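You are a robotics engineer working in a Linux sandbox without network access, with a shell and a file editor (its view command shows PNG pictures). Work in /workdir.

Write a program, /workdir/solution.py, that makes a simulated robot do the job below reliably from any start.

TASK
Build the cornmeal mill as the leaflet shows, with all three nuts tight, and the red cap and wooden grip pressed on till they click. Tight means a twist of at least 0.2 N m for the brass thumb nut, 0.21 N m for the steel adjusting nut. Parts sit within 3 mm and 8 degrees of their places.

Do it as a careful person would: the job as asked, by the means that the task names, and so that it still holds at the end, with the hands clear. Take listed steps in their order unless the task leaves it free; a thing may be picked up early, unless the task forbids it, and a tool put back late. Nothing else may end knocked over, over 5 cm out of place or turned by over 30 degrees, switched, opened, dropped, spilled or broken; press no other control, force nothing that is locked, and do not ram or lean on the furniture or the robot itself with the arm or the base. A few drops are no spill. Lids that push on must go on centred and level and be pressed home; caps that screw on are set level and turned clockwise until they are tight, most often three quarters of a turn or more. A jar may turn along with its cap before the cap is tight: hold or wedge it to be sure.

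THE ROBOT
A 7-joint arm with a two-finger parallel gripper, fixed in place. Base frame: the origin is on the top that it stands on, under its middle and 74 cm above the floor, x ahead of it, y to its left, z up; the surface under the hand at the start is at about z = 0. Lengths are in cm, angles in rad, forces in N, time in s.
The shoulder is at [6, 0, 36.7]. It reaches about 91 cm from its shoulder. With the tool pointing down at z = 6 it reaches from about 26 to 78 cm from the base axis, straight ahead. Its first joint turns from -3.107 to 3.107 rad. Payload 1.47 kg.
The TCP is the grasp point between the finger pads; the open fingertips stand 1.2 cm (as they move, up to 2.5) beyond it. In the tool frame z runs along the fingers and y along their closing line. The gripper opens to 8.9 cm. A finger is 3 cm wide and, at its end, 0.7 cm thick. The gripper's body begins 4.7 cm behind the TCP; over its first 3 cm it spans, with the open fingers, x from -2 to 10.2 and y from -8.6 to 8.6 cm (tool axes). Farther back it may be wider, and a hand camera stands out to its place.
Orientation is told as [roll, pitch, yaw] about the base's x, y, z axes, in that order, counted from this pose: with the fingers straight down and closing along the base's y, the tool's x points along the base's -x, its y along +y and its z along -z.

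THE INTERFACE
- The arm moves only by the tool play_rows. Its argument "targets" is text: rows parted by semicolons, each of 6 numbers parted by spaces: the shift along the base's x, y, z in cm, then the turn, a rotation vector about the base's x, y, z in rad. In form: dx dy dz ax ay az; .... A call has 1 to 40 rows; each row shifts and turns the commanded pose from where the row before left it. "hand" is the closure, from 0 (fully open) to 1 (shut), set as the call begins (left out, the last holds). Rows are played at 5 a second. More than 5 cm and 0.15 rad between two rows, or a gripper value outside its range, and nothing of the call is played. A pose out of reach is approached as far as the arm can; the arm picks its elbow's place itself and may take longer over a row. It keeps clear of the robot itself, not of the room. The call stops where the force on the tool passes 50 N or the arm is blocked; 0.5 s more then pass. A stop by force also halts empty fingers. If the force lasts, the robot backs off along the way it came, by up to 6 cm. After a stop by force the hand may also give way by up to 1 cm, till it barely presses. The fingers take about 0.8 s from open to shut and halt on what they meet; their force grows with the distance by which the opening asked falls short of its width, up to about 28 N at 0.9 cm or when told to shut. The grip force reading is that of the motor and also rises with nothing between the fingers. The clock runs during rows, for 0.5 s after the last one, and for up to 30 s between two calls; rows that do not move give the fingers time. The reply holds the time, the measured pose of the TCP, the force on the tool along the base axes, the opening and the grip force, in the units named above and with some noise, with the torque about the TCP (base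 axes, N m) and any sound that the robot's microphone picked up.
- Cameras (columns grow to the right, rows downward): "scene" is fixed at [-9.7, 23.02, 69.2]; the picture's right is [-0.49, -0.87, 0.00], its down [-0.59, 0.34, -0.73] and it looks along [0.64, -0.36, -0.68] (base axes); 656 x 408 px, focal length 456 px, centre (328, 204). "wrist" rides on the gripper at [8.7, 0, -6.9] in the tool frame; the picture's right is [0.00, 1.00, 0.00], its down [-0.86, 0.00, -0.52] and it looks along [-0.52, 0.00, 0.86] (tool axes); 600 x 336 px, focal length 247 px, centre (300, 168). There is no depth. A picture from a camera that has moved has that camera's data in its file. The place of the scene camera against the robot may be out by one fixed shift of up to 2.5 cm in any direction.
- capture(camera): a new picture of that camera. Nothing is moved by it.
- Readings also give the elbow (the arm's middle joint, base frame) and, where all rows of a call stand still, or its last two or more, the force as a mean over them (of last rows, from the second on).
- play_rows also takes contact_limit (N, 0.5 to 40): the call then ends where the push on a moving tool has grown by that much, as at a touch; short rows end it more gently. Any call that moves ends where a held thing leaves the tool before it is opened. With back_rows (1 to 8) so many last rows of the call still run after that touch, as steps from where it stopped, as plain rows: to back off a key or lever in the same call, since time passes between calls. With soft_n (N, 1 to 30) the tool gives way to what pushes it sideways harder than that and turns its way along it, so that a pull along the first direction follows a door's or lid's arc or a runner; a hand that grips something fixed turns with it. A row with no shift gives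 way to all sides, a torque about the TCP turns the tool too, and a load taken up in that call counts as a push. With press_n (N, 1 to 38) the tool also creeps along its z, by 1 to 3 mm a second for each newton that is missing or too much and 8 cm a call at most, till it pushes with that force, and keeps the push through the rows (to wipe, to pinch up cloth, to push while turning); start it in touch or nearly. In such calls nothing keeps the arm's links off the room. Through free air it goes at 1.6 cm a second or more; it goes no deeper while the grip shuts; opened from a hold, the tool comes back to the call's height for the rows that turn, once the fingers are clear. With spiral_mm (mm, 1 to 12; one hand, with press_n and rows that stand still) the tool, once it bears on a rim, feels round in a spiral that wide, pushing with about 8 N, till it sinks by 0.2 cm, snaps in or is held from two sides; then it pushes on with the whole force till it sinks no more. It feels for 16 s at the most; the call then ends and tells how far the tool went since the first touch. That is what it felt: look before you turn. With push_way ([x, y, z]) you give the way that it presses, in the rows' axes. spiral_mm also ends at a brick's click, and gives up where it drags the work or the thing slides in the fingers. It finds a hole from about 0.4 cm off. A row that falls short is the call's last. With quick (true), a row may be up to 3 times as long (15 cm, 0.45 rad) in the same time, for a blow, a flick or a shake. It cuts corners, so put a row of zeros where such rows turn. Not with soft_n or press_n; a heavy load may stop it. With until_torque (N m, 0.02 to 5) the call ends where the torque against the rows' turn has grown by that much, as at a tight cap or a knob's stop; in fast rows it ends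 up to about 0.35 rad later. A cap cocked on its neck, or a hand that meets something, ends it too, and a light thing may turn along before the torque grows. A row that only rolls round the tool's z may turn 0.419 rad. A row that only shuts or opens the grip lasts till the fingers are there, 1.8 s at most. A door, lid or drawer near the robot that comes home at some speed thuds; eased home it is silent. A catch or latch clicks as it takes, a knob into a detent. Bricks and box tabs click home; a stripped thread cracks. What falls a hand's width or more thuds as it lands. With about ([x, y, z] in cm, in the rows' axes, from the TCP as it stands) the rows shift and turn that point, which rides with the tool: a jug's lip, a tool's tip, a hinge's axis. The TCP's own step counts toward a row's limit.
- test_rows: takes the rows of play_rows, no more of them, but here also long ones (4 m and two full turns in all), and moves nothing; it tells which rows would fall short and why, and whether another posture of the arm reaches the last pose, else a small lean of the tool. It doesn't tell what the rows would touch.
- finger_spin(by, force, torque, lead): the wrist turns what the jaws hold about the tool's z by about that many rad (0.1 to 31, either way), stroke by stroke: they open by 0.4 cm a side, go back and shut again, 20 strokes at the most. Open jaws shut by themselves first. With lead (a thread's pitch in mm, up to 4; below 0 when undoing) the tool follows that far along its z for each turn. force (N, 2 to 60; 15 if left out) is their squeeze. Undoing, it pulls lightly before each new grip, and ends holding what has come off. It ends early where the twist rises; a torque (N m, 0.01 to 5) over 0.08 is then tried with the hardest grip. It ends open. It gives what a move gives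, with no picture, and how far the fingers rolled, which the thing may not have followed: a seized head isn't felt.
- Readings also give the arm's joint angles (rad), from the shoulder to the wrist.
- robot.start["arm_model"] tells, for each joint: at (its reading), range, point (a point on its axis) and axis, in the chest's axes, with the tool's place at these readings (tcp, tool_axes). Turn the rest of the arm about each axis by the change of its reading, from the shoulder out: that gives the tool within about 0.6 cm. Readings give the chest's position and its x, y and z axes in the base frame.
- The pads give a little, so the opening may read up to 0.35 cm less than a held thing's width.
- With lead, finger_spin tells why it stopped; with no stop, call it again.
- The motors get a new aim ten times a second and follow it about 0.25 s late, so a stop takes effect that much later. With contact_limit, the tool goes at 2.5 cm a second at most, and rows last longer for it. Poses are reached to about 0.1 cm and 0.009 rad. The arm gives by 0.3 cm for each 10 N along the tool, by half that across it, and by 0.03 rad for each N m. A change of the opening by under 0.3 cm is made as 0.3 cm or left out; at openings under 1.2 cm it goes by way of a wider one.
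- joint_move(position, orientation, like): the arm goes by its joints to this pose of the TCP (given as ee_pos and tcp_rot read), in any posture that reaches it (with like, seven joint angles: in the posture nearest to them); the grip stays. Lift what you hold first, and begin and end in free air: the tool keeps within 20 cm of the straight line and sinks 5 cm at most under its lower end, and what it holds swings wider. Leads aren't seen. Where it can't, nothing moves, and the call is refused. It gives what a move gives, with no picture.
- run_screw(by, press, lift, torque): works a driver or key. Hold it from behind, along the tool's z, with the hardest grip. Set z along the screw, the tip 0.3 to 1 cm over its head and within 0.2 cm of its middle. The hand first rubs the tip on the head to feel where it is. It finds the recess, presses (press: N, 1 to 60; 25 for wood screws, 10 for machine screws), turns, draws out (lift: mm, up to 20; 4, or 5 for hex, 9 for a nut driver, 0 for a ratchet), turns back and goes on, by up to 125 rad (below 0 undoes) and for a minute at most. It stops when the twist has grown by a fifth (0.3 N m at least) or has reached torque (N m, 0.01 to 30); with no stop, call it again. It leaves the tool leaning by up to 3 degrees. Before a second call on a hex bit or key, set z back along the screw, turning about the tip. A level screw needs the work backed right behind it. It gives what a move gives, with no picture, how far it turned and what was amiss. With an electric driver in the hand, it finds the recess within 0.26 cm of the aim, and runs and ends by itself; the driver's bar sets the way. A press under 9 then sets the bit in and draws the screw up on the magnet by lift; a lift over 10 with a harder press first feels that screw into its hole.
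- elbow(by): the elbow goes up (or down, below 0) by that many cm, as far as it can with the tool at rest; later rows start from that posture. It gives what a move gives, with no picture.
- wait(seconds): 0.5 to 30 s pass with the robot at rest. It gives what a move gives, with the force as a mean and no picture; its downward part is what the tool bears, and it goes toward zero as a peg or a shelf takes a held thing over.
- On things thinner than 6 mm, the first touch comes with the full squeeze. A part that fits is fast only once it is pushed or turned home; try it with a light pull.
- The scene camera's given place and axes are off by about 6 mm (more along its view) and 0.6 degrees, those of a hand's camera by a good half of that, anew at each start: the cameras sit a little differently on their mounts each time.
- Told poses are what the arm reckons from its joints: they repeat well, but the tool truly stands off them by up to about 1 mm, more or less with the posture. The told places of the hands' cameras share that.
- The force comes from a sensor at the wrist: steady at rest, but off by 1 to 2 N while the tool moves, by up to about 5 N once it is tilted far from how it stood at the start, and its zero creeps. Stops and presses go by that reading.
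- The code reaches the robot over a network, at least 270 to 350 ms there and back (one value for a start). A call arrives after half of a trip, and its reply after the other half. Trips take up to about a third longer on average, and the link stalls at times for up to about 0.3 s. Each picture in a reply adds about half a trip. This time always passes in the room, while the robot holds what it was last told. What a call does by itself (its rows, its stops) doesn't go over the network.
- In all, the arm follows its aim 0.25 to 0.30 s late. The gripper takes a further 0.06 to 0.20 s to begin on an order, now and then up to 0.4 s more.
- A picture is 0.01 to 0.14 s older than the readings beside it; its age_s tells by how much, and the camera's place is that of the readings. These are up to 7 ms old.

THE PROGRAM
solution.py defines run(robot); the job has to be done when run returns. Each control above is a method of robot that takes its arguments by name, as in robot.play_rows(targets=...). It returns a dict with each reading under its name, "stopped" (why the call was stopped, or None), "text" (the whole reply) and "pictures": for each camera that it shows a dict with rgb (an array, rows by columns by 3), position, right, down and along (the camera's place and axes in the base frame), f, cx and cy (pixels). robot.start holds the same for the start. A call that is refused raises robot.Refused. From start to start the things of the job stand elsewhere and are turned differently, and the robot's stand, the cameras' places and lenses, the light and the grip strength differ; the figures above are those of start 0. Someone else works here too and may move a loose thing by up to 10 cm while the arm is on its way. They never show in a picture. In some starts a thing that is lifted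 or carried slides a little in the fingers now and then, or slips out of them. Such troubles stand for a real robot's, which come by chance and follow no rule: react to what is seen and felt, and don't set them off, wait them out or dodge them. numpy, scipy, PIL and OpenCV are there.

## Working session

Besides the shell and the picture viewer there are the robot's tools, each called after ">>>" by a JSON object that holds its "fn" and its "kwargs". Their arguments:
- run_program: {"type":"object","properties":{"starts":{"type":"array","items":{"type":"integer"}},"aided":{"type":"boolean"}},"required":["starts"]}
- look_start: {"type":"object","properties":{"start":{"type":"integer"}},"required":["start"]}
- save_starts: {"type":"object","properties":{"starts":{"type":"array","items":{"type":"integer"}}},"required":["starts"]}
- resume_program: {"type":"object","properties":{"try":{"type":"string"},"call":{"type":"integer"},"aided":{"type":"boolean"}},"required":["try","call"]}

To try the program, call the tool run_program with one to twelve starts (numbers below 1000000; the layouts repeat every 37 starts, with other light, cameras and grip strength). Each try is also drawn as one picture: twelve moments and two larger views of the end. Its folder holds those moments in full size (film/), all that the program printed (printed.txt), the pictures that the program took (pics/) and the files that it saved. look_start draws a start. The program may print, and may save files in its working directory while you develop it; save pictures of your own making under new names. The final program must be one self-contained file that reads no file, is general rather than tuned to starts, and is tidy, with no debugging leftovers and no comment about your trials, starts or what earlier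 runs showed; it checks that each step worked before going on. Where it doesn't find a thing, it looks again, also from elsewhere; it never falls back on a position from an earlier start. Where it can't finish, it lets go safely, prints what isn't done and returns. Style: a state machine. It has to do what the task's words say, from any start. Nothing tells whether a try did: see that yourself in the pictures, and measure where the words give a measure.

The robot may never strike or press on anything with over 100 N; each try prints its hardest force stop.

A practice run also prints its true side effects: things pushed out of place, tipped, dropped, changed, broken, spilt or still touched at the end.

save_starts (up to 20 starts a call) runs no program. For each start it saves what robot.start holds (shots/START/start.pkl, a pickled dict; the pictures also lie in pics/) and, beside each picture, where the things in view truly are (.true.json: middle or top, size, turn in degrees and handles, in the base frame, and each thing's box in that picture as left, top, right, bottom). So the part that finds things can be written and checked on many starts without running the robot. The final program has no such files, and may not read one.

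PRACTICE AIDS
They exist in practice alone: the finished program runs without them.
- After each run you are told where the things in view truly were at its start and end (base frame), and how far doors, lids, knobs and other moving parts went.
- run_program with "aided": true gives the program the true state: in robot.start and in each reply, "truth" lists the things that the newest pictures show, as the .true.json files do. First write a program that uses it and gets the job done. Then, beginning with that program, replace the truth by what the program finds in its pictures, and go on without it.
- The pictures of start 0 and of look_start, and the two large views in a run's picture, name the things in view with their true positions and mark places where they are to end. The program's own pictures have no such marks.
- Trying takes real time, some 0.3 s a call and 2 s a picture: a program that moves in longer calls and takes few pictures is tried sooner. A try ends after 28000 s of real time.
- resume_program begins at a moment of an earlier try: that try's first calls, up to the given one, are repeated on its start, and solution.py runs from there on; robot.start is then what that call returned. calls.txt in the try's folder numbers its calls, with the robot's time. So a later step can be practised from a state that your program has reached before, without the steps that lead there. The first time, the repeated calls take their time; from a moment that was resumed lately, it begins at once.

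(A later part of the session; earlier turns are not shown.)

View /workdir/v.png

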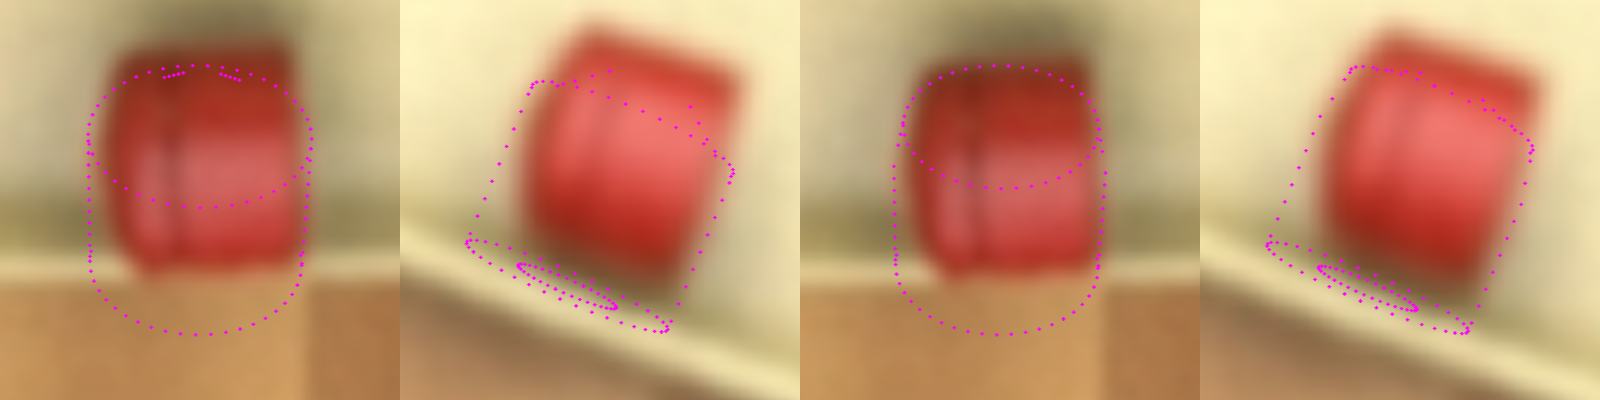

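```bash
cd /workdir && ls && wc -l src/*.py && cat build.sh && cat src/g_plan.py
```

```text
__pycache__
build.sh
d1.py
d2.py
d3.py
d4.py
d5.py
dev_spy.py
dev_tail.py
dims.py
dr.py
e1.py
e2.py
ed.py
ev.py
final_049.py
final_053.py
geo.py
hand.py
he.pkl
holds.pkl
kin.py
lg.sh
lu.py
ly.sh
mont.py
o1.txt
o2.txt
ov.py
pf.py
pics
runs
sb.sh
sec.sh
shots
solution.py
src
src_046
src_052
src_v1
start0
t1.py
t2.py
t3.py
t4.py
t5.py
t6.py
t7.py
t8.py
t9.py
tw.sh
u1.py
u2.py
u3.py
u4.py
u5.py
u6.py
v
v.png
vt.py
w1.py
x1.py
x2.py
x3.py
xlib.py
y1.py
y2.py
y3.py
y4.py
y5.py
y6.out
y6.py
z.png
z1.py
z10.py
z11.py
z12.py
z2.py
z3.py
z4.py
z5.py
z6.py
z7.py
z8.py
z9.py
    82 src/a_head.py
   153 src/b_solids.py
   197 src/c_models.py
   347 src/d_vision.py
    93 src/e_world.py
   305 src/f_arm.py
   346 src/g_plan.py
   158 src/h_scout.py
   582 src/i_job.py
  2263 total
#!/bin/bash
# usage: build.sh final | build.sh "dict(until=3,resume='...')" [experiment.py]
cd /workdir
if [ "$1" = final ]; then cat src/[a-i]_*.py | grep -v '#D$' > solution.py
else (echo "import os; os.environ['OPENBLAS_NUM_THREADS']=os.environ['OMP_NUM_THREADS']='1'"; cat src/[a-i]_*.py dev_spy.py dev_tail.py $2; echo "DEV=${1:-dict()}") > solution.py; fi
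python3 -m py_compile solution.py
# ---------------------------------------------------------------- how things are held

TURNS = 24
SHUNNED = 5.0


class Grasp:
    """The tool's pose in a thing's frame, with the lowest `spot` of the thing that is between the pads. The hand
    comes and goes along `way`; `loose` is the opening for that."""

    def __init__(self, frame, spot, width, cost, way=UP, slack=1.4):
        self.frame, self.spot, self.width, self.cost, self.way = frame, spot, width, cost, way
        self.loose = round(min(WIDEST, width + slack), 1)


def side_grasps(width, low, tilts, loss=0.4, at=(0, 0), turns=range(TURNS), most=PAD_HALF, slack=1.4, cost=0.0):
    """Rings of grasps on an upright wall, one ring for each tilt, the best first. The pads reach down to the
    height `low`; tilted, they hold nearer to their lowest corner, so as to lose at most `loss` of the wall."""
    rings = []
    for rank, tilt in enumerate(tilts):
        inset = min(most, loss / max(abs(math.sin(tilt)), 1e-6))
        touch = np.array([(inset - PAD_HALF) * math.copysign(1, tilt), 0, fingertip(width)])
        spot = np.array([*at, low + inset * abs(math.sin(tilt))])
        axes = {turn: hand_axes(2 * PI * turn / TURNS, tilt) for turn in turns}
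        rings.append({turn: Grasp(pose(spot - each @ touch, each), spot, width, cost + 0.25 * rank, UP, slack)
                      for turn, each in axes.items()})
    return rings


def rim_grasps():
    """Grasps on the hopper's sloping wall, with one finger inside it."""
    slope, rings = math.atan2(4.71 - 2.14, 4.2 - 0.88), []
    for side in (-1, 1):
        axes = hand_axes(0, 0, -side * slope)
        frame = pose(np.array([0, side * 4.35, 4.2]) + axes[:, 2] * (1.6 - fingertip(0.65)), axes)
        ring = {turn: upright(yaw=2 * PI * turn / TURNS) @ frame for turn in range(TURNS)}
        rings.append({turn: Grasp(tool, apply(tool, (0, 0, fingertip(0.65) - 0.2)), 0.65, 0.0, -tool[:3, 2], 1.8)
                      for turn, tool in ring.items()})
    return rings


def lying_grasps(kind, frame, leans):
    """Grasps across a thing that lies on its side, the best first. Each of the `leans` is the hand's yaw against the
    thing's top end, and its tilt."""
    width, height = WAISTS[kind]
    spot, heading, rings = height * UP, math.atan2(frame[1, 2], frame[0, 2]), []
    for rank, (yaw, tilt) in enumerate(leans):
        axes = hand_axes(heading + yaw, tilt)
        touch = (-math.copysign(PAD_HALF, tilt) * (abs(tilt) > 0.1), 0, fingertip(width))
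        tool = inv(frame) @ pose(apply(frame, spot) - min(0.6, width / 2 - 0.12) * UP - axes @ touch, axes)
        drop = max(0.0, 0.15 - apply(tool, pads(width).skin)[:, 2].min()) if leans is RIGHTING_LEANS else 0.0
        rings.append({0: Grasp(tool, spot, width, 0.2 * rank + drop, -tool[:3, 2])})
    return rings


# the width of each thing that can fall over, at the height where it is then taken
WAISTS = {DOWEL: (1.0, 2.2), THUMB_NUT: (2.42, 1.35), GRIP: (2.94, 3.7), CAP: (1.74, 1.05)}
RIGHTING_LEANS = ((0, 0.9), (0, 1.0), (0, 1.1), (0, 0.8), (PI, -0.6))
RELAYING_LEANS = [(yaw, tilt) for tilt in (0.0, 0.3, -0.3, 0.6) for yaw in (0, PI)]
ANY_TILT = (0.0, 0.25, -0.25, 0.5, -0.45, 0.7, -0.6)
STEEP = (0.6, 0.55, 0.65, 0.5, 0.7)
GRASPS = {
    BOX: side_grasps(1.6, 0.75, ANY_TILT[:4], 1.5, (0, -6.05), (6, 18)),
    DOWEL: side_grasps(1.0, 1.15, (-0.4, -0.45), 1.0, most=2.2, slack=0.9),
    LOWER: side_grasps(5.74, 0.3, STEEP, slack=1.0),
    BEARING: side_grasps(2.12, 0.13, STEEP, 0.22),
    UPPER: side_grasps(2.28, 5.3, (0.0, 0.5, 0.6), 1.0),
    HOUSING: side_grasps(5.18, 4.3, STEEP),
    THUMB_NUT: side_grasps(2.42, 0.45, ANY_TILT[:1]),
    HOPPER: rim_grasps(),
    CRANK: (side_grasps(3.1, 0.15, (0.01, 0.25, 0.5, 0.7), 0.3, turns=(2, 22), most=0.95)
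            + side_grasps(3.1, 0.15, (-0.01, -0.25, -0.45, -0.6), 0.3, turns=(10, 14), most=0.95)
            + side_grasps(1.54, 0.15, ANY_TILT, 0.3, (3.5, 0), (0, 12), cost=0.5)),
    SPACER: side_grasps(2.9, 0.13, ANY_TILT, 0.22),
    STEEL_NUT: side_grasps(3.04, 0.3, ANY_TILT[:1]),
    GRIP: side_grasps(2.94, 2.4, ANY_TILT, 1.0),
    CAP: side_grasps(1.74, 0.35, ANY_TILT),
}
SHIFTING_GRASPS = {
    BOX: side_grasps(6.5, 1.0, ANY_TILT, 0.8, turns=(6, 18)),
    LOWER: side_grasps(5.74, 0.3, ANY_TILT),
    BEARING: side_grasps(2.12, 0.13, ANY_TILT, 0.22),
    UPPER: side_grasps(2.28, 5.3, ANY_TILT, 1.0),
    HOUSING: side_grasps(5.18, 4.3, ANY_TILT + (0.85,)),
    THUMB_NUT: side_grasps(2.42, 0.3, ANY_TILT),
    CRANK: side_grasps(0.79, 1.5, ANY_TILT, 0.6, (CRANK_PIN_X, 0)),
    STEEL_NUT: side_grasps(3.04, 0.2, ANY_TILT),
}
PIN_GRASPS = side_grasps(0.79, 1.5, ANY_TILT, 0.6, (CRANK_PIN_X, 0), (0, 1, 11, 12, 13, 23))
PRESSING_LEANS = ((0.0, 0.0), (0.12, 0.9), (0.12, 1.2), (0.18, 1.2), (0.25, 1.2), (-0.35, -1.2))
DRAGGING_LEANS = [(tilt, -math.copysign(PAD_HALF, tilt)) for tilt in (0.25, -0.25, 0.5, -0.45, 0.7, -0.6, 0.9)]


class Step:
    """One part of the leaflet: its seat on the base, and the heights of its foot at which it meets a guide on its
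    way down. It may be let go `short` above its seat, and `finish` names the state that makes it fast. Where it
    sits on a part that has play, `rider` is that part with the seat on it. What keys its turn is `key` off its axis."""

    def __init__(self, kind, seat, gates, finish="check", short=0.0, rider=None, key=None):
        self.kind, self.seat, self.gates = kind, seat, gates
        self.finish, self.short, self.rider, self.key = finish, short, rider, key

    def may_bind(self, height):
        """Whether the part's foot at that height is on its way along the spindle, with nothing to stop it there."""
        lowest = self.gates[1] if self.key else self.seat[2, 3] + self.short + 0.15
        return (self.finish == "check" and lowest < height < SPINDLE_TOP
                and all(abs(height - gate) > 0.3 for gate in self.gates))


LOWER_TOP = DECK + 1.77
UPPER_FOOT = 8.1
UPPER_TOP, SHOULDER, HOUSING_TOP = UPPER_FOOT + 8.62, UPPER_FOOT + 7.45, DECK + 5.78
DOWEL_FOOT = 4.75
LEAD, THREAD_RUN, HEX_PLAY = 0.1 / (2 * PI), 0.7, 0.06
STEPS = (
    [Step(BOX, upright(0, SLOT_MOUTH + 4.2, APRON), (), "push")]
    + [Step(DOWEL, upright(x, 0, DOWEL_FOOT), (DECK,), "press", 0.8) for x in (-DOWEL_X, DOWEL_X)]
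    + [Step(LOWER, upright(0, 0, DECK), (SPINDLE_TOP, DOWEL_FOOT + 3), short=0.4, key=DOWEL_X),
       Step(BEARING, upright(0, 0, LOWER_TOP), (SPINDLE_TOP,)),
       Step(UPPER, upright(0, 0, UPPER_FOOT, HEX_PLAY), (SPINDLE_TOP, LOWER_TOP + 0.88)),
       Step(HOUSING, upright(0, 0, DECK), (SPINDLE_TOP, UPPER_FOOT + 1.6, STUD_TOP), key=STUD_X)]
    + [Step(THUMB_NUT, upright(x, 0, DECK + 0.69), (STUD_TOP,), "screw") for x in (-STUD_X, STUD_X)]
    + [Step(HOPPER, upright(0, 0, 11.0), (SPINDLE_TOP, HOUSING_TOP), rider=(HOUSING, upright())),
       Step(CRANK, upright(0, 0, SHOULDER), (SPINDLE_TOP, UPPER_TOP), rider=(UPPER, upright()), key=0.9),
       Step(SPACER, upright(0, 0, UPPER_TOP + 0.08), (SPINDLE_TOP,)),
       Step(STEEL_NUT, upright(0, 0, UPPER_TOP + 0.98), (SPINDLE_TOP,), "screw"),
       Step(GRIP, upright(CRANK_PIN_X, 0, SHOULDER + 1.2), (SHOULDER + 3.5,), "press",
            rider=(CRANK, upright(CRANK_PIN_X))),
       Step(CAP, upright(0, 0, 19.5), (SPINDLE_TOP,), "press")])


def box_poses(depth):
    """The box's poses on the base as it goes in nose first, clear of a tray's rim, and is set level."""
    mouth = pose((0, SLOT_MOUTH, APRON + 0.36), rot((-0.06, 0, 0)))
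    return [mouth @ upright(0, -5.3), mouth @ upright(0, 0.4), upright(0, SLOT_MOUTH - 4.15 + depth, APRON + 0.08)]


class Plan:
    """A grasp, and the poses through which the held thing goes to where it is let go. If that is not its seat,
    `then` names the state that follows. A nut can be turned clockwise by `stroke` from there."""

    def __init__(self, grasp, poses, then=None, stroke=0.0):
        self.grasp, self.poses, self.then, self.stroke = grasp, poses, then, stroke


class Planner:
    """Chooses grasps that the arm reaches, clear of everything, both where a thing is and where it goes."""

    def __init__(self, pilot):
        self.pilot, self.world, self.kinematics = pilot, pilot.world, pilot.kinematics
        self.shunned = []

    def strain(self, tool, openings, obstacles, rise=6.0, way=UP):
        """How awkward a pose of the tool is, and the rise from it along `way`; infinite if it can't be taken. Poses
        much like one that has failed count as very awkward."""
        joints = self.kinematics.solve(tool, wrist=HANDY_WRIST)
        if joints is None or self.kinematics.solve(shifted(tool, rise * way), joints) is None:
            return math.inf
        room = min(1.0, self.pilot.arm_room(joints, obstacles) - 0.5)
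        for opening in openings:
            if room > 0.2:
                room = self.pilot.room([(hand(opening), tool), (pads(opening), shifted(tool, way))], obstacles, room)
        if room > 0.2:
            walls = [(shape, frame) for shape, frame in obstacles if frame[2, 3] < 3 and shape is not BASE.shape]
            room = self.pilot.room([(pads(max(openings)), tool)], walls, room, table=False)
        if room > 0.2:
            risen = [(part(max(openings)), shifted(tool, up * way)) for part in (pads, hand) for up in (2, 4, 6)]
            room = self.pilot.room(risen, [(STAND, np.eye(4))], room, table=False)
        if room <= 0.2:
            return math.inf
        failures = sum(norm(change_to(tool, other) * (0.1, 0.1, 0.1, 1, 1, 1)) < 0.45 for other in self.shunned)
        return (1.5 * (1 - room) + 0.4 * max(0, abs(joints[6]) - 1.8) + max(0, 0.8 - joints[3]) + SHUNNED * failures
                + max(0, joints[3] - 2.8) + max(0, abs(joints[4]) - 1.0) + max(0, 0.3 - joints[5]))

    def pick_strain(self, kind, frame, grasp, but):
        own = [] if kind is HOPPER else [(kind.shape, frame)]
        return self.strain(frame @ grasp.frame, (grasp.loose,), self.pilot.obstacles(but) + own)

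    def put_strain(self, kind, poses, grasp, but):
        obstacles, total = self.pilot.obstacles(but), 0.0
        for frame in poses[::-1]:
            openings = (round(grasp.width, 1), grasp.loose) if frame is poses[-1] else (round(grasp.width, 1),)
            total = max(total, self.strain(frame @ grasp.frame, openings, obstacles, 3.0))
            if total == math.inf:
                break
        return total

    def best(self, kind, frame, rings, poses, period, but, but_at_goal=None):
        """The cheapest grasp that takes a thing from `frame` through the poses, which may be turned by any multiple
        of `period`. Returns the cost and the plan."""
        def wrist(tool):
            return abs(wrap(bearing(tool[:3, 3]) - math.atan2(-tool[0, 1], tool[1, 1]) - PI))

        def turned(change):
            return [each @ upright(yaw=2 * PI * change / TURNS) for each in poses]

        stride, options, known = max(1, round(period * TURNS / (2 * PI))), [], {}
        for number, ring in enumerate(rings):
            for turn, grasp in ring.items():
                for change in range(0, TURNS, stride):
                    twists = wrist(frame @ grasp.frame), wrist(turned(change)[-1] @ grasp.frame)
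                    options.append((grasp.cost + 0.05 * sum(twists), number, turn, change))
        least, plan = math.inf, None
        for cost, number, turn, change in sorted(options):
            if cost >= least - 0.1:
                break
            grasp, start, goal = rings[number][turn], ("pick", number, turn), ("put", number, (turn + change) % TURNS)
            if start not in known:
                known[start] = self.pick_strain(kind, frame, grasp, but)
            if cost + known[start] < least and goal not in known:
                known[goal] = self.put_strain(kind, turned(change), grasp, but_at_goal or but)
            if cost + known[start] + known.get(goal, math.inf) < least:
                least, plan = cost + known[start] + known[goal], Plan(grasp, turned(change))
        return least, plan

    def to_seat(self, thing, frame, step):
        """The plan that takes a thing from `frame` to the step's seat, or None."""
        base = self.world.first(BASE).frame
        if is_lying(frame):
            return None
        if step.kind is BOX:
            routes = [[base @ each for each in box_poses(depth)] for depth in (6.5, 5.6, 4.7)]
            routes = [poses for poses in routes if self.box_fits(thing, poses)]
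        else:
            heights = step.gates[0] + 0.5 - step.seat[2, 3], step.short
            routes = [[shifted(base @ step.seat, height * UP) for height in heights]]
        if step.finish == "screw":
            return self.to_thread(thing, frame, routes[0])
        plans = (self.best(step.kind, frame, GRASPS[step.kind], poses, step.kind.period, (thing,))[1]
                 for poses in routes)
        return next(filter(None, plans), None)

    def to_thread(self, nut, frame, poses):
        """The plan that sets a nut on its thread where the hand has the longest clockwise stroke before it."""
        ring, obstacles = GRASPS[nut.kind][0], self.pilot.obstacles((nut,))
        free = [all(self.strain(each @ grasp.frame, (grasp.loose,), obstacles, 3.0) < SHUNNED for each in poses)
                for grasp in ring.values()]
        lengths = [next((n for n in range(13) if not free[(turn - n) % TURNS]), 13) for turn in ring]
        strains = [self.pick_strain(nut.kind, frame, grasp, (nut,)) for grasp in ring.values()]
        start, turn = int(np.argmax(lengths)), int(np.argmin(strains))
        if lengths[start] < 3 or strains[turn] == math.inf:
            return None
        turned = upright(yaw=2 * PI * (start - turn) / TURNS)
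        return Plan(ring[turn], [each @ turned for each in poses], stroke=2 * PI * (lengths[start] - 1) / TURNS)

    def presser(self, thing, tops, leans):
        """The handiest pose of the shut fingers on the first of the points `tops` that they can also take on the
        others, or None. Each of the `leans` is a tilt and the place on the fingertips that bears."""
        obstacles, heading = self.pilot.obstacles((thing,)), yaw_of(self.world.first(BASE).frame)
        least, chosen = math.inf, None
        for tilt, offset in leans:
            for turn in range(TURNS):
                if 2 * abs(tilt) < least:
                    axes = hand_axes(heading + 2 * PI * turn / TURNS, tilt)
                    tools = [pose(top - axes @ (offset, 0, fingertip(0)), axes) for top in tops]
                    cost = 2 * abs(tilt) + max(self.strain(tool, (0.0,), obstacles, 3.0, -axes[:, 2]) for tool in tools)
                    if cost < least:
                        least, chosen = cost, tools[0]
        return chosen

    def box_fits(self, box, poses):
        others = self.pilot.obstacles((box, self.world.first(BASE)))
        return all(self.pilot.room([(BOX.shape, frame)], others, table=False) > 0.05 for frame in poses)

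    def free_spots(self, thing):
        """Poses on the trays, some way apart, where a thing has room; the roomiest and handiest first."""
        others, kind, spots, chosen = self.pilot.obstacles((thing,)), thing.kind, [], []
        for tray_ in self.world.all(*TRAYS):
            turns = np.arange(0, kind.period, PI / 4) + yaw_of(tray_.frame)
            for x, y in itertools.product(range(-10, 11, 2), range(-12, 13, 2)):
                for yaw in turns if kind.period > 1.1 else [yaw_of(thing.frame)]:
                    middle = apply(tray_.frame, (x, y, TRAY_FLOOR))
                    frame = upright(*middle, yaw) @ upright(*-kind.shape.middle[:2])
                    room = self.pilot.room([(kind.shape, frame)], others, 4.0, table=False)
                    if room > 0.7:
                        spots.append((abs(norm(middle - ARM_AXIS) - 48) / 10 - room / 2, len(spots), frame))
        for _, _, frame in sorted(spots):
            if len(chosen) < 60 and all(norm(change_to(frame, other) * (1, 1, 1, 9, 9, 9)) > 3.5 for other in chosen):
                chosen.append(frame)
        return chosen

    def takeable(self, thing, frame):
        """The rings of those grasps by which a thing can be taken from `frame` to be stood elsewhere."""
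        kind = thing.kind
        rings = (lying_grasps(kind, frame, RIGHTING_LEANS) if is_lying(frame)
                 else SHIFTING_GRASPS.get(kind, []) + GRASPS[kind])
        rings = [{turn: grasp for turn, grasp in ring.items()
                  if self.pick_strain(kind, frame, grasp, (thing,)) < math.inf} for ring in rings]
        return [ring for ring in rings if ring]

    def parking(self, thing, suits):
        """The plan that stands a thing in a pose on a tray that `suits`, or None."""
        rings = self.takeable(thing, thing.frame)
        for spot in self.free_spots(thing) if rings else []:
            plan = self.best(thing.kind, thing.frame, rings, [spot], thing.kind.period, (thing,))[1]
            if plan and suits(plan.poses[-1]):
                return Plan(plan.grasp, plan.poses, "choose")
        return None

    def clearing(self, thing, step):
        """Another part that is in the thing's way to its seat, and the plan that stands it elsewhere; or two Nones."""
        world, everything = self.world, self.world.things
        places = thing.position, apply(world.first(BASE).frame, (0, SLOT_MOUTH - 9, 0))
        others = sorted((other for other in world.loose(*PARTS) if other is not thing),
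                        key=lambda other: min(norm(other.position - place) for place in places))

        def possible(gone, *come):
            world.things = [other for other in everything if other not in gone] + list(come)
            plan = self.to_seat(thing, thing.frame, step)
            world.things = everything
            return plan

        for count, other in enumerate(others, 1):
            if possible(others[:count]):
                return other, self.parking(other, lambda spot: possible(others[:count], Thing(other.kind, spot)))
        return None, None

    def relaying(self, thing):
        """The plan that lays a fallen thing down where it can be stood up from, or None."""
        kind, others = thing.kind, self.pilot.obstacles((thing,))
        for spot in self.free_spots(thing) if is_lying(thing.frame) else []:
            frame = upright(*spot[:3, 3], bearing(spot[:3, 3]) + PI) @ FALLEN[kind][0].rest
            if self.pilot.room([(kind.shape, frame)], others, table=False) > 0.7 and self.takeable(thing, frame):
                rings = lying_grasps(kind, thing.frame, RELAYING_LEANS)
                plan = self.best(kind, thing.frame, rings, [frame], 2 * PI, (thing,))[1]
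                if plan:
                    return Plan(plan.grasp, plan.poses, "choose")
        return None

    def dragging(self, thing):
        """A pose of the shut fingers on a low thing, and the way by which they can drag it into the open; or None."""
        others, shape, ways = self.pilot.obstacles((thing,)), thing.kind.shape, []
        for distance, turn in itertools.product((3.0, 6.0), range(0, TURNS, 2)):
            way = rot((0, 0, 2 * PI * turn / TURNS))[:, 0] * distance
            rooms = [self.pilot.room([(shape, shifted(thing.frame, share * way))], others, table=False)
                     for share in np.linspace(0, 1, 7)]
            if min(rooms) > min(0.3, rooms[0] - 0.05) and rooms[-1] > 0.7:
                ways.append((0.1 * distance - rooms[-1], len(ways), way))
        for _, _, way in sorted(ways) if thing.kind.probes[0, 2] < 2 and not is_lying(thing.frame) else []:
            top = apply(thing.frame, (0, 0, thing.kind.probes[0, 2])) + 0.5 * way / norm(way)
            tool = self.presser(thing, (top, top + way), DRAGGING_LEANS)
            if tool is not None and self.takeable(thing, shifted(thing.frame, way)):
                return tool, way
        return None
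```

```bash
cd /workdir && cat src/h_scout.py src/e_world.py
```

```text
# ---------------------------------------------------------------- looking round

OVERVIEWS = ((34, 1.0, 0.1), (40, 0.65, 0.6), (40, -0.1, 0.6), (34, 0.0, 0.1))
SIDE_VIEWS = ((36, 1.7, 0.5), (36, -0.9, 0.5))
# twist, tilt and roll of the hand, the camera's distance, the base's offset in the picture, and the opening
ROUND_VIEWS = ((-2.4, 0, 0, 31, 0, 8.9), (-1.5, -0.4, 0, 30, 7, 8.9), (-0.7, 0.3, 0, 33, -9, 5.3),
               (0, 0, 0.35, 31, 0, 5.3), (0.9, 0.5, 0, 30, 0, 2.7), (2.3, -0.3, 0, 31, -6, 8.9))


class Scout:
    """Takes the camera to where it sees things, and keeps the world up to date."""

    def __init__(self, pilot):
        self.pilot, self.arm, self.world = pilot, pilot.arm, pilot.world

    def view_from(self, radius, heading, tilt):
        """A list with the view from high over a place."""
        place = ARM_AXIS + (radius * math.cos(heading), radius * math.sin(heading), 35)
        self.pilot.travel(pose(place, hand_axes(heading + PI, tilt)))
        return [self.arm.look()]

    def view_of(self, point, distance, twist=0.0, tilts=(0.5, 0.7, 0.3, 0.9, 0.0), roll=0.0, aside=0.0, above=0.0):
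        """A list with a view of the point, or an empty one if there is no room for that."""
        for extra in (0, 4, 8):
            for tilt in tilts:
                spot = self.pilot.viewpoint(point, distance + extra, twist, tilt, roll, aside, above)
                if spot:
                    self.pilot.travel(spot[0], joints=spot[1])
                    return [self.arm.look()]
        return []

    def survey(self):
        """Finds the base, calibrates the camera on it, and finds everything else."""
        arm, world = self.arm, self.world
        world.things = []
        arm.shift(max(0.0, 35 - arm.tool[2, 3]) * UP, 4.0, hand=1.0)
        arm.unwind()
        views = [view for spot in OVERVIEWS for view in self.view_from(*spot)]
        if not world.search([BASE], views):
            views += [view for spot in SIDE_VIEWS for view in self.view_from(*spot)]
            if not world.search([BASE], views):
                raise Setback("the mill base is not in sight", "survey")
        base = world.first(BASE)
        world.search([LEAFLET], views, base.position, 40)
        around_base = []
        for twist, tilt, roll, distance, aside, opening in ROUND_VIEWS:
            arm.grip(opening)
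            around_base += self.view_of(base.position + 8 * UP, distance, twist, (tilt,), roll, aside)
        frame, arm.correction, agreed = calibrate(base.frame, around_base)
        if len(around_base) < 4 or agreed < 0.55:
            raise Setback("the pictures of the mill base do not agree", "survey")
        base.frame, world.things = upright(*frame[:2, 3], 0, yaw_of(frame)), [base]
        for view in views + around_base:
            view.correct(arm.correction)
        world.search([LEAFLET], views + around_base, base.position, 40)
        world.search(list(TRAYS), views + around_base)
        arm.grip(0)
        for thing in world.all(*TRAYS):
            views += self.view_of(thing.position, 38, 0.0, above=7) + self.view_of(thing.position, 30, 0.6, above=4)
        world.search(PARTS + [RACK], views)
        self.find_dowels(views)

    def find_dowels(self, views):
        """Adds the dowels that the views show in the rack's holes."""
        world = self.world
        for rack in world.all(RACK):
            for hole in (rack.frame @ upright(x, 0, RACK_FLOOR) for x in (-RACK_X, RACK_X)):
                known = [thing.position for thing in world.all(DOWEL)] + [place for _, place in world.mirages]
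                if all(norm(hole[:3, 3] - place) > 1 for place in known) and world.rate(DOWEL, hole, views)[0] > SURE:
                    world.things.append(Thing(DOWEL, hole))

    def seek(self, kind, near=None):
        """Looks for a thing that is missing: first round the place where it was, then everywhere."""
        world, views, known = self.world, [], len(self.world.all(kind))
        spots = [(near, distance, twist) for distance, twist in ((24, 0.0), (27, 1.2), (30, -1.2)) if near is not None]
        spots += [(thing.position, 34, twist) for twist in (-0.7, 1.3) for thing in world.all(*TRAYS, BASE)]
        looks = [functools.partial(self.view_of, *spot, above=5) for spot in spots]
        looks += [functools.partial(self.view_from, *spot) for spot in OVERVIEWS + SIDE_VIEWS]
        self.arm.grip(0)
        for look in looks:
            views += look()
            if len(views) > 1:
                if kind is DOWEL:
                    world.search([] if world.all(RACK) else [RACK], views[-3:])
                    self.find_dowels(views[-3:])
                if len(world.all(kind)) > known or world.search([kind], views[-3:], fallen=True, least=QUITE_SURE):
                    return True
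        return bool(world.search([kind], views, fallen=True))

    def confirm(self, thing, views):
        """Brings a thing's pose up to date from the views. A thing that has gone is looked for round about in the
        last of them, and forgotten if it is not found. Tells whether it was where it was thought to be."""
        world, kind = self.world, thing.kind
        for rack in world.all(RACK) if kind is DOWEL else []:
            place = inv(rack.frame) @ thing.frame
            if abs(place[0, 3]) < 3 and abs(place[1, 3]) < 0.5 and place[2, 3] < 0.6:
                there = self.confirm(rack, views)
                thing.frame = rack.frame @ place
                if there and world.rate(kind, thing.frame, views[-1:], (thing,))[0] > 0.15:
                    return True
                world.things.remove(thing)
                return False
        sureness, frame = world.rate(kind, thing.frame, views[-1:], (thing,))
        print('confirm', kind.name, round(sureness, 2), frame[:3, 3] - thing.position, round(wrap(yaw_of(frame) - yaw_of(thing.frame)), 3))  #D
        if sureness < QUITE_SURE:
            world.things.remove(thing)
            least = 0.2 if kind is DOWEL else SURE
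            found = world.search([kind], views[-1:], thing.position, 14, True, max(SURE, sureness + 0.1))
            if found and norm(found[0].position - frame[:3, 3]) > 0.5 or not found and sureness < least:
                return False
            world.things = [other for other in world.things if other not in found] + [thing]
        change = change_to(thing.frame, frame)
        thing.frame = frame
        if norm(change[:3]) < 0.15 and len(views) > 1:
            thing.frame = locate(kind, frame, views, world.screens(thing), 0.1, 0.05, radii=(2, 1.5))[0]
        return norm(change[:3]) < 0.6 and norm(change[3:]) < 0.15

    def refresh(self, view, near):
        """Follows up the loose things round a place that have been moved."""
        world = self.world
        for thing in world.loose(*PARTS):
            shown = view.shows(apply(thing.frame, thing.kind.outline[0]), world.screens(thing)).mean()
            if 1 < norm(thing.position - near) < 16 and shown > 0.8 and view.scale(thing.position) > 9:
                if world.rate(thing.kind, thing.frame, [view], (thing,))[0] < 0.15:
                    print('refresh', thing.kind.name)  #D
                    world.things.remove(thing)
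                    if not world.search([thing.kind], [view], thing.position, 12):
                        world.things.append(thing)

    def find_turn(self, thing):
        """Brings the turn of a thing on the spindle up to date; tells whether it was seen."""
        views, screens = [], self.world.screens(thing)
        guesses = [thing.frame @ upright(yaw=turn) for turn in np.linspace(-0.7, 0.7, 36)]
        for twist in (0.0, 1.3, -1.3):
            views += self.view_of(apply(thing.frame, thing.kind.shape.middle), 18, twist)
            fits = [locate(thing.kind, guess, views, screens, 0.05, 0.1, 0.05) for guess in guesses if views]
            frame, agreed, _ = max(fits, key=lambda found: found[1], default=(None, 0, 0))
            print('turn', round(agreed, 2), np.degrees(yaw_of(frame)))  #D
            if agreed > 0.45:
                thing.frame = upright(*thing.position, yaw_of(frame))
                return True
        return False

    def relocate(self):
        """Finds the base anew, and takes along what is fitted to it."""
        world, base = self.world, self.world.first(BASE)
        views = [view for twist in (0.0, 1.3, -1.3) for view in self.view_of(base.position + 6 * UP, 33, twist)]
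        guesses = [base.frame] + proposals(BASE, views, World().places(BASE.grid, base.position, 14), 3)
        sureness, frame = max((world.rate(BASE, guess, views, (base,)) for guess in guesses), key=lambda r: r[0])
        print('relocate', round(sureness, 2), change_to(base.frame, frame))  #D
        if sureness < SURE:
            raise Setback("the mill base is not in sight", "relocate")
        move = upright(*frame[:2, 3], 0, yaw_of(frame)) @ inv(base.frame)
        for thing in world.things:
            if thing is base or thing.fitted:
                thing.frame = move @ thing.frame


# ---------------------------------------------------------------- what stands where

DEBUG = []  #D
SURE, QUITE_SURE = 0.3, 0.45
TRAYS = (GREY_TRAY, YELLOW_TRAY)
PARTS = [BOX, LOWER, BEARING, UPPER, HOUSING, THUMB_NUT, THUMB_NUT, HOPPER, CRANK, SPACER, STEEL_NUT, GRIP, CAP]


def gap(shape, frame, other, other_frame, cap=3.0):
    """About how far two shapes are apart, up to `cap`."""
    relative = inv(other_frame) @ frame
    apart = norm(apply(relative, shape.middle) - other.middle) - shape.radius - other.radius
    if apart > cap:
        return cap
    near = other.distance(apply(relative, shape.skin), cap)
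    return near if near < -0.3 else min(near, shape.distance(apply(inv(relative), other.skin), cap))


class World:
    """The things found so far, and the `mirages`: kinds and places that were seen, but where nothing was felt."""

    def __init__(self):
        self.things, self.mirages = [], []

    def all(self, *kinds):
        return [thing for thing in self.things if thing.kind in kinds]

    def first(self, kind):
        return next(iter(self.all(kind)), None)

    def loose(self, *kinds):
        return [thing for thing in self.all(*kinds) if not thing.fitted]

    def screens(self, *but):
        """The things that can hide others."""
        return [thing for thing in self.things if thing not in but and thing.kind not in TRAYS]

    def floor(self, points):
        """The height of the table, of a tray's floor or of the base's deck under the points."""
        heights = np.zeros(len(points))
        for thing in self.all(*TRAYS) + self.all(BASE):
            local = apply(inv(thing.frame), points)[:, :2]
            heights[np.all(np.abs(local) < thing.kind.shape.high[:2], axis=1)] = (
                DECK if thing.kind is BASE else TRAY_FLOOR)
        return heights

    def places(self, grid, near=None, within=None, deck=False):
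        """A grid of places where things can stand: round a point, or all over the arm's reach."""
        centre, radius = (ARM_AXIS, 94.0) if near is None else (near, within)
        steps = np.arange(-radius, radius + 1e-6, grid)
        points = np.stack(np.meshgrid(centre[0] + steps, centre[1] + steps, [0.0]), -1).reshape(-1, 3)
        points = points[(np.linalg.norm(points[:, :2] - centre[:2], axis=1) <= radius) & (points[:, 0] > 0)]
        for thing in self.all(LEAFLET) if deck else self.all(BASE, LEAFLET):
            local, shape = apply(inv(thing.frame), points)[:, :2], thing.kind.shape
            points = points[np.any((local < shape.low[:2]) | (local > shape.high[:2]), axis=1)]
        points[:, 2] = self.floor(points)
        return points

    def rate(self, kind, guess, views, but=()):
        """Fits a thing near a guess. Returns how sure that is (up to 1) and its pose."""
        screens = self.screens(*but)
        views = best_views(kind, guess, views, screens, 5)
        on_its_side = is_lying(guess) and not is_upturned(guess)
        looks = {DOWEL: (DOWEL, GLINT), THUMB_NUT: (KNURLED,)}.get(kind if on_its_side else None, (kind,))
        return max((judge(look, guess, views, screens) for look in looks if views), key=lambda entry: entry[0],
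                   default=(0.0, guess))

    def search(self, kinds, views, near=None, within=None, fallen=False, least=SURE):
        """Adds those of the kinds (one entry for each thing wanted) that the views show; returns the new things.
        What may have `fallen` is also looked for on its side and on the base's deck."""
        rated = []
        for kind in dict.fromkeys(kinds):
            for look in [kind] + FALLEN.get(kind, []) * fallen:
                places = self.places(look.grid, near, within, fallen)
                if kind in (BASE, LEAFLET, *TRAYS):
                    places[:, 2] = 0
                rated += [(*self.rate(kind, guess, views), kind)
                          for guess in proposals(look, views, places, 3 + kinds.count(kind))]
        wanted, found = list(kinds), []
        for sureness, frame, kind in sorted(rated, key=lambda entry: -entry[0]):
            free = kind in TRAYS and all(norm(frame[:3, 3] - other.position) > 22 for other in self.all(*TRAYS))
            free = free or kind not in TRAYS and all(
                gap(kind.shape, frame, other.kind.shape, other.frame) > -0.15 for other in self.screens())
            taken = self.mirages + [(other.kind, other.position) for other in self.things]
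            free = free and all(kind is not other or norm(frame[:2, 3] - place[:2]) > 0.6 for other, place in taken)
            DEBUG.append((kind.name, round(sureness, 2), frame[:2, 3].round(1).tolist(), round(math.degrees(yaw_of(frame))), is_lying(frame), free and kind in wanted))  #D
            if sureness > max(least, QUITE_SURE * is_lying(frame)) and kind in wanted and free:
                wanted.remove(kind)
                found.append(Thing(kind, frame))
                self.things.append(found[-1])
        return found
```

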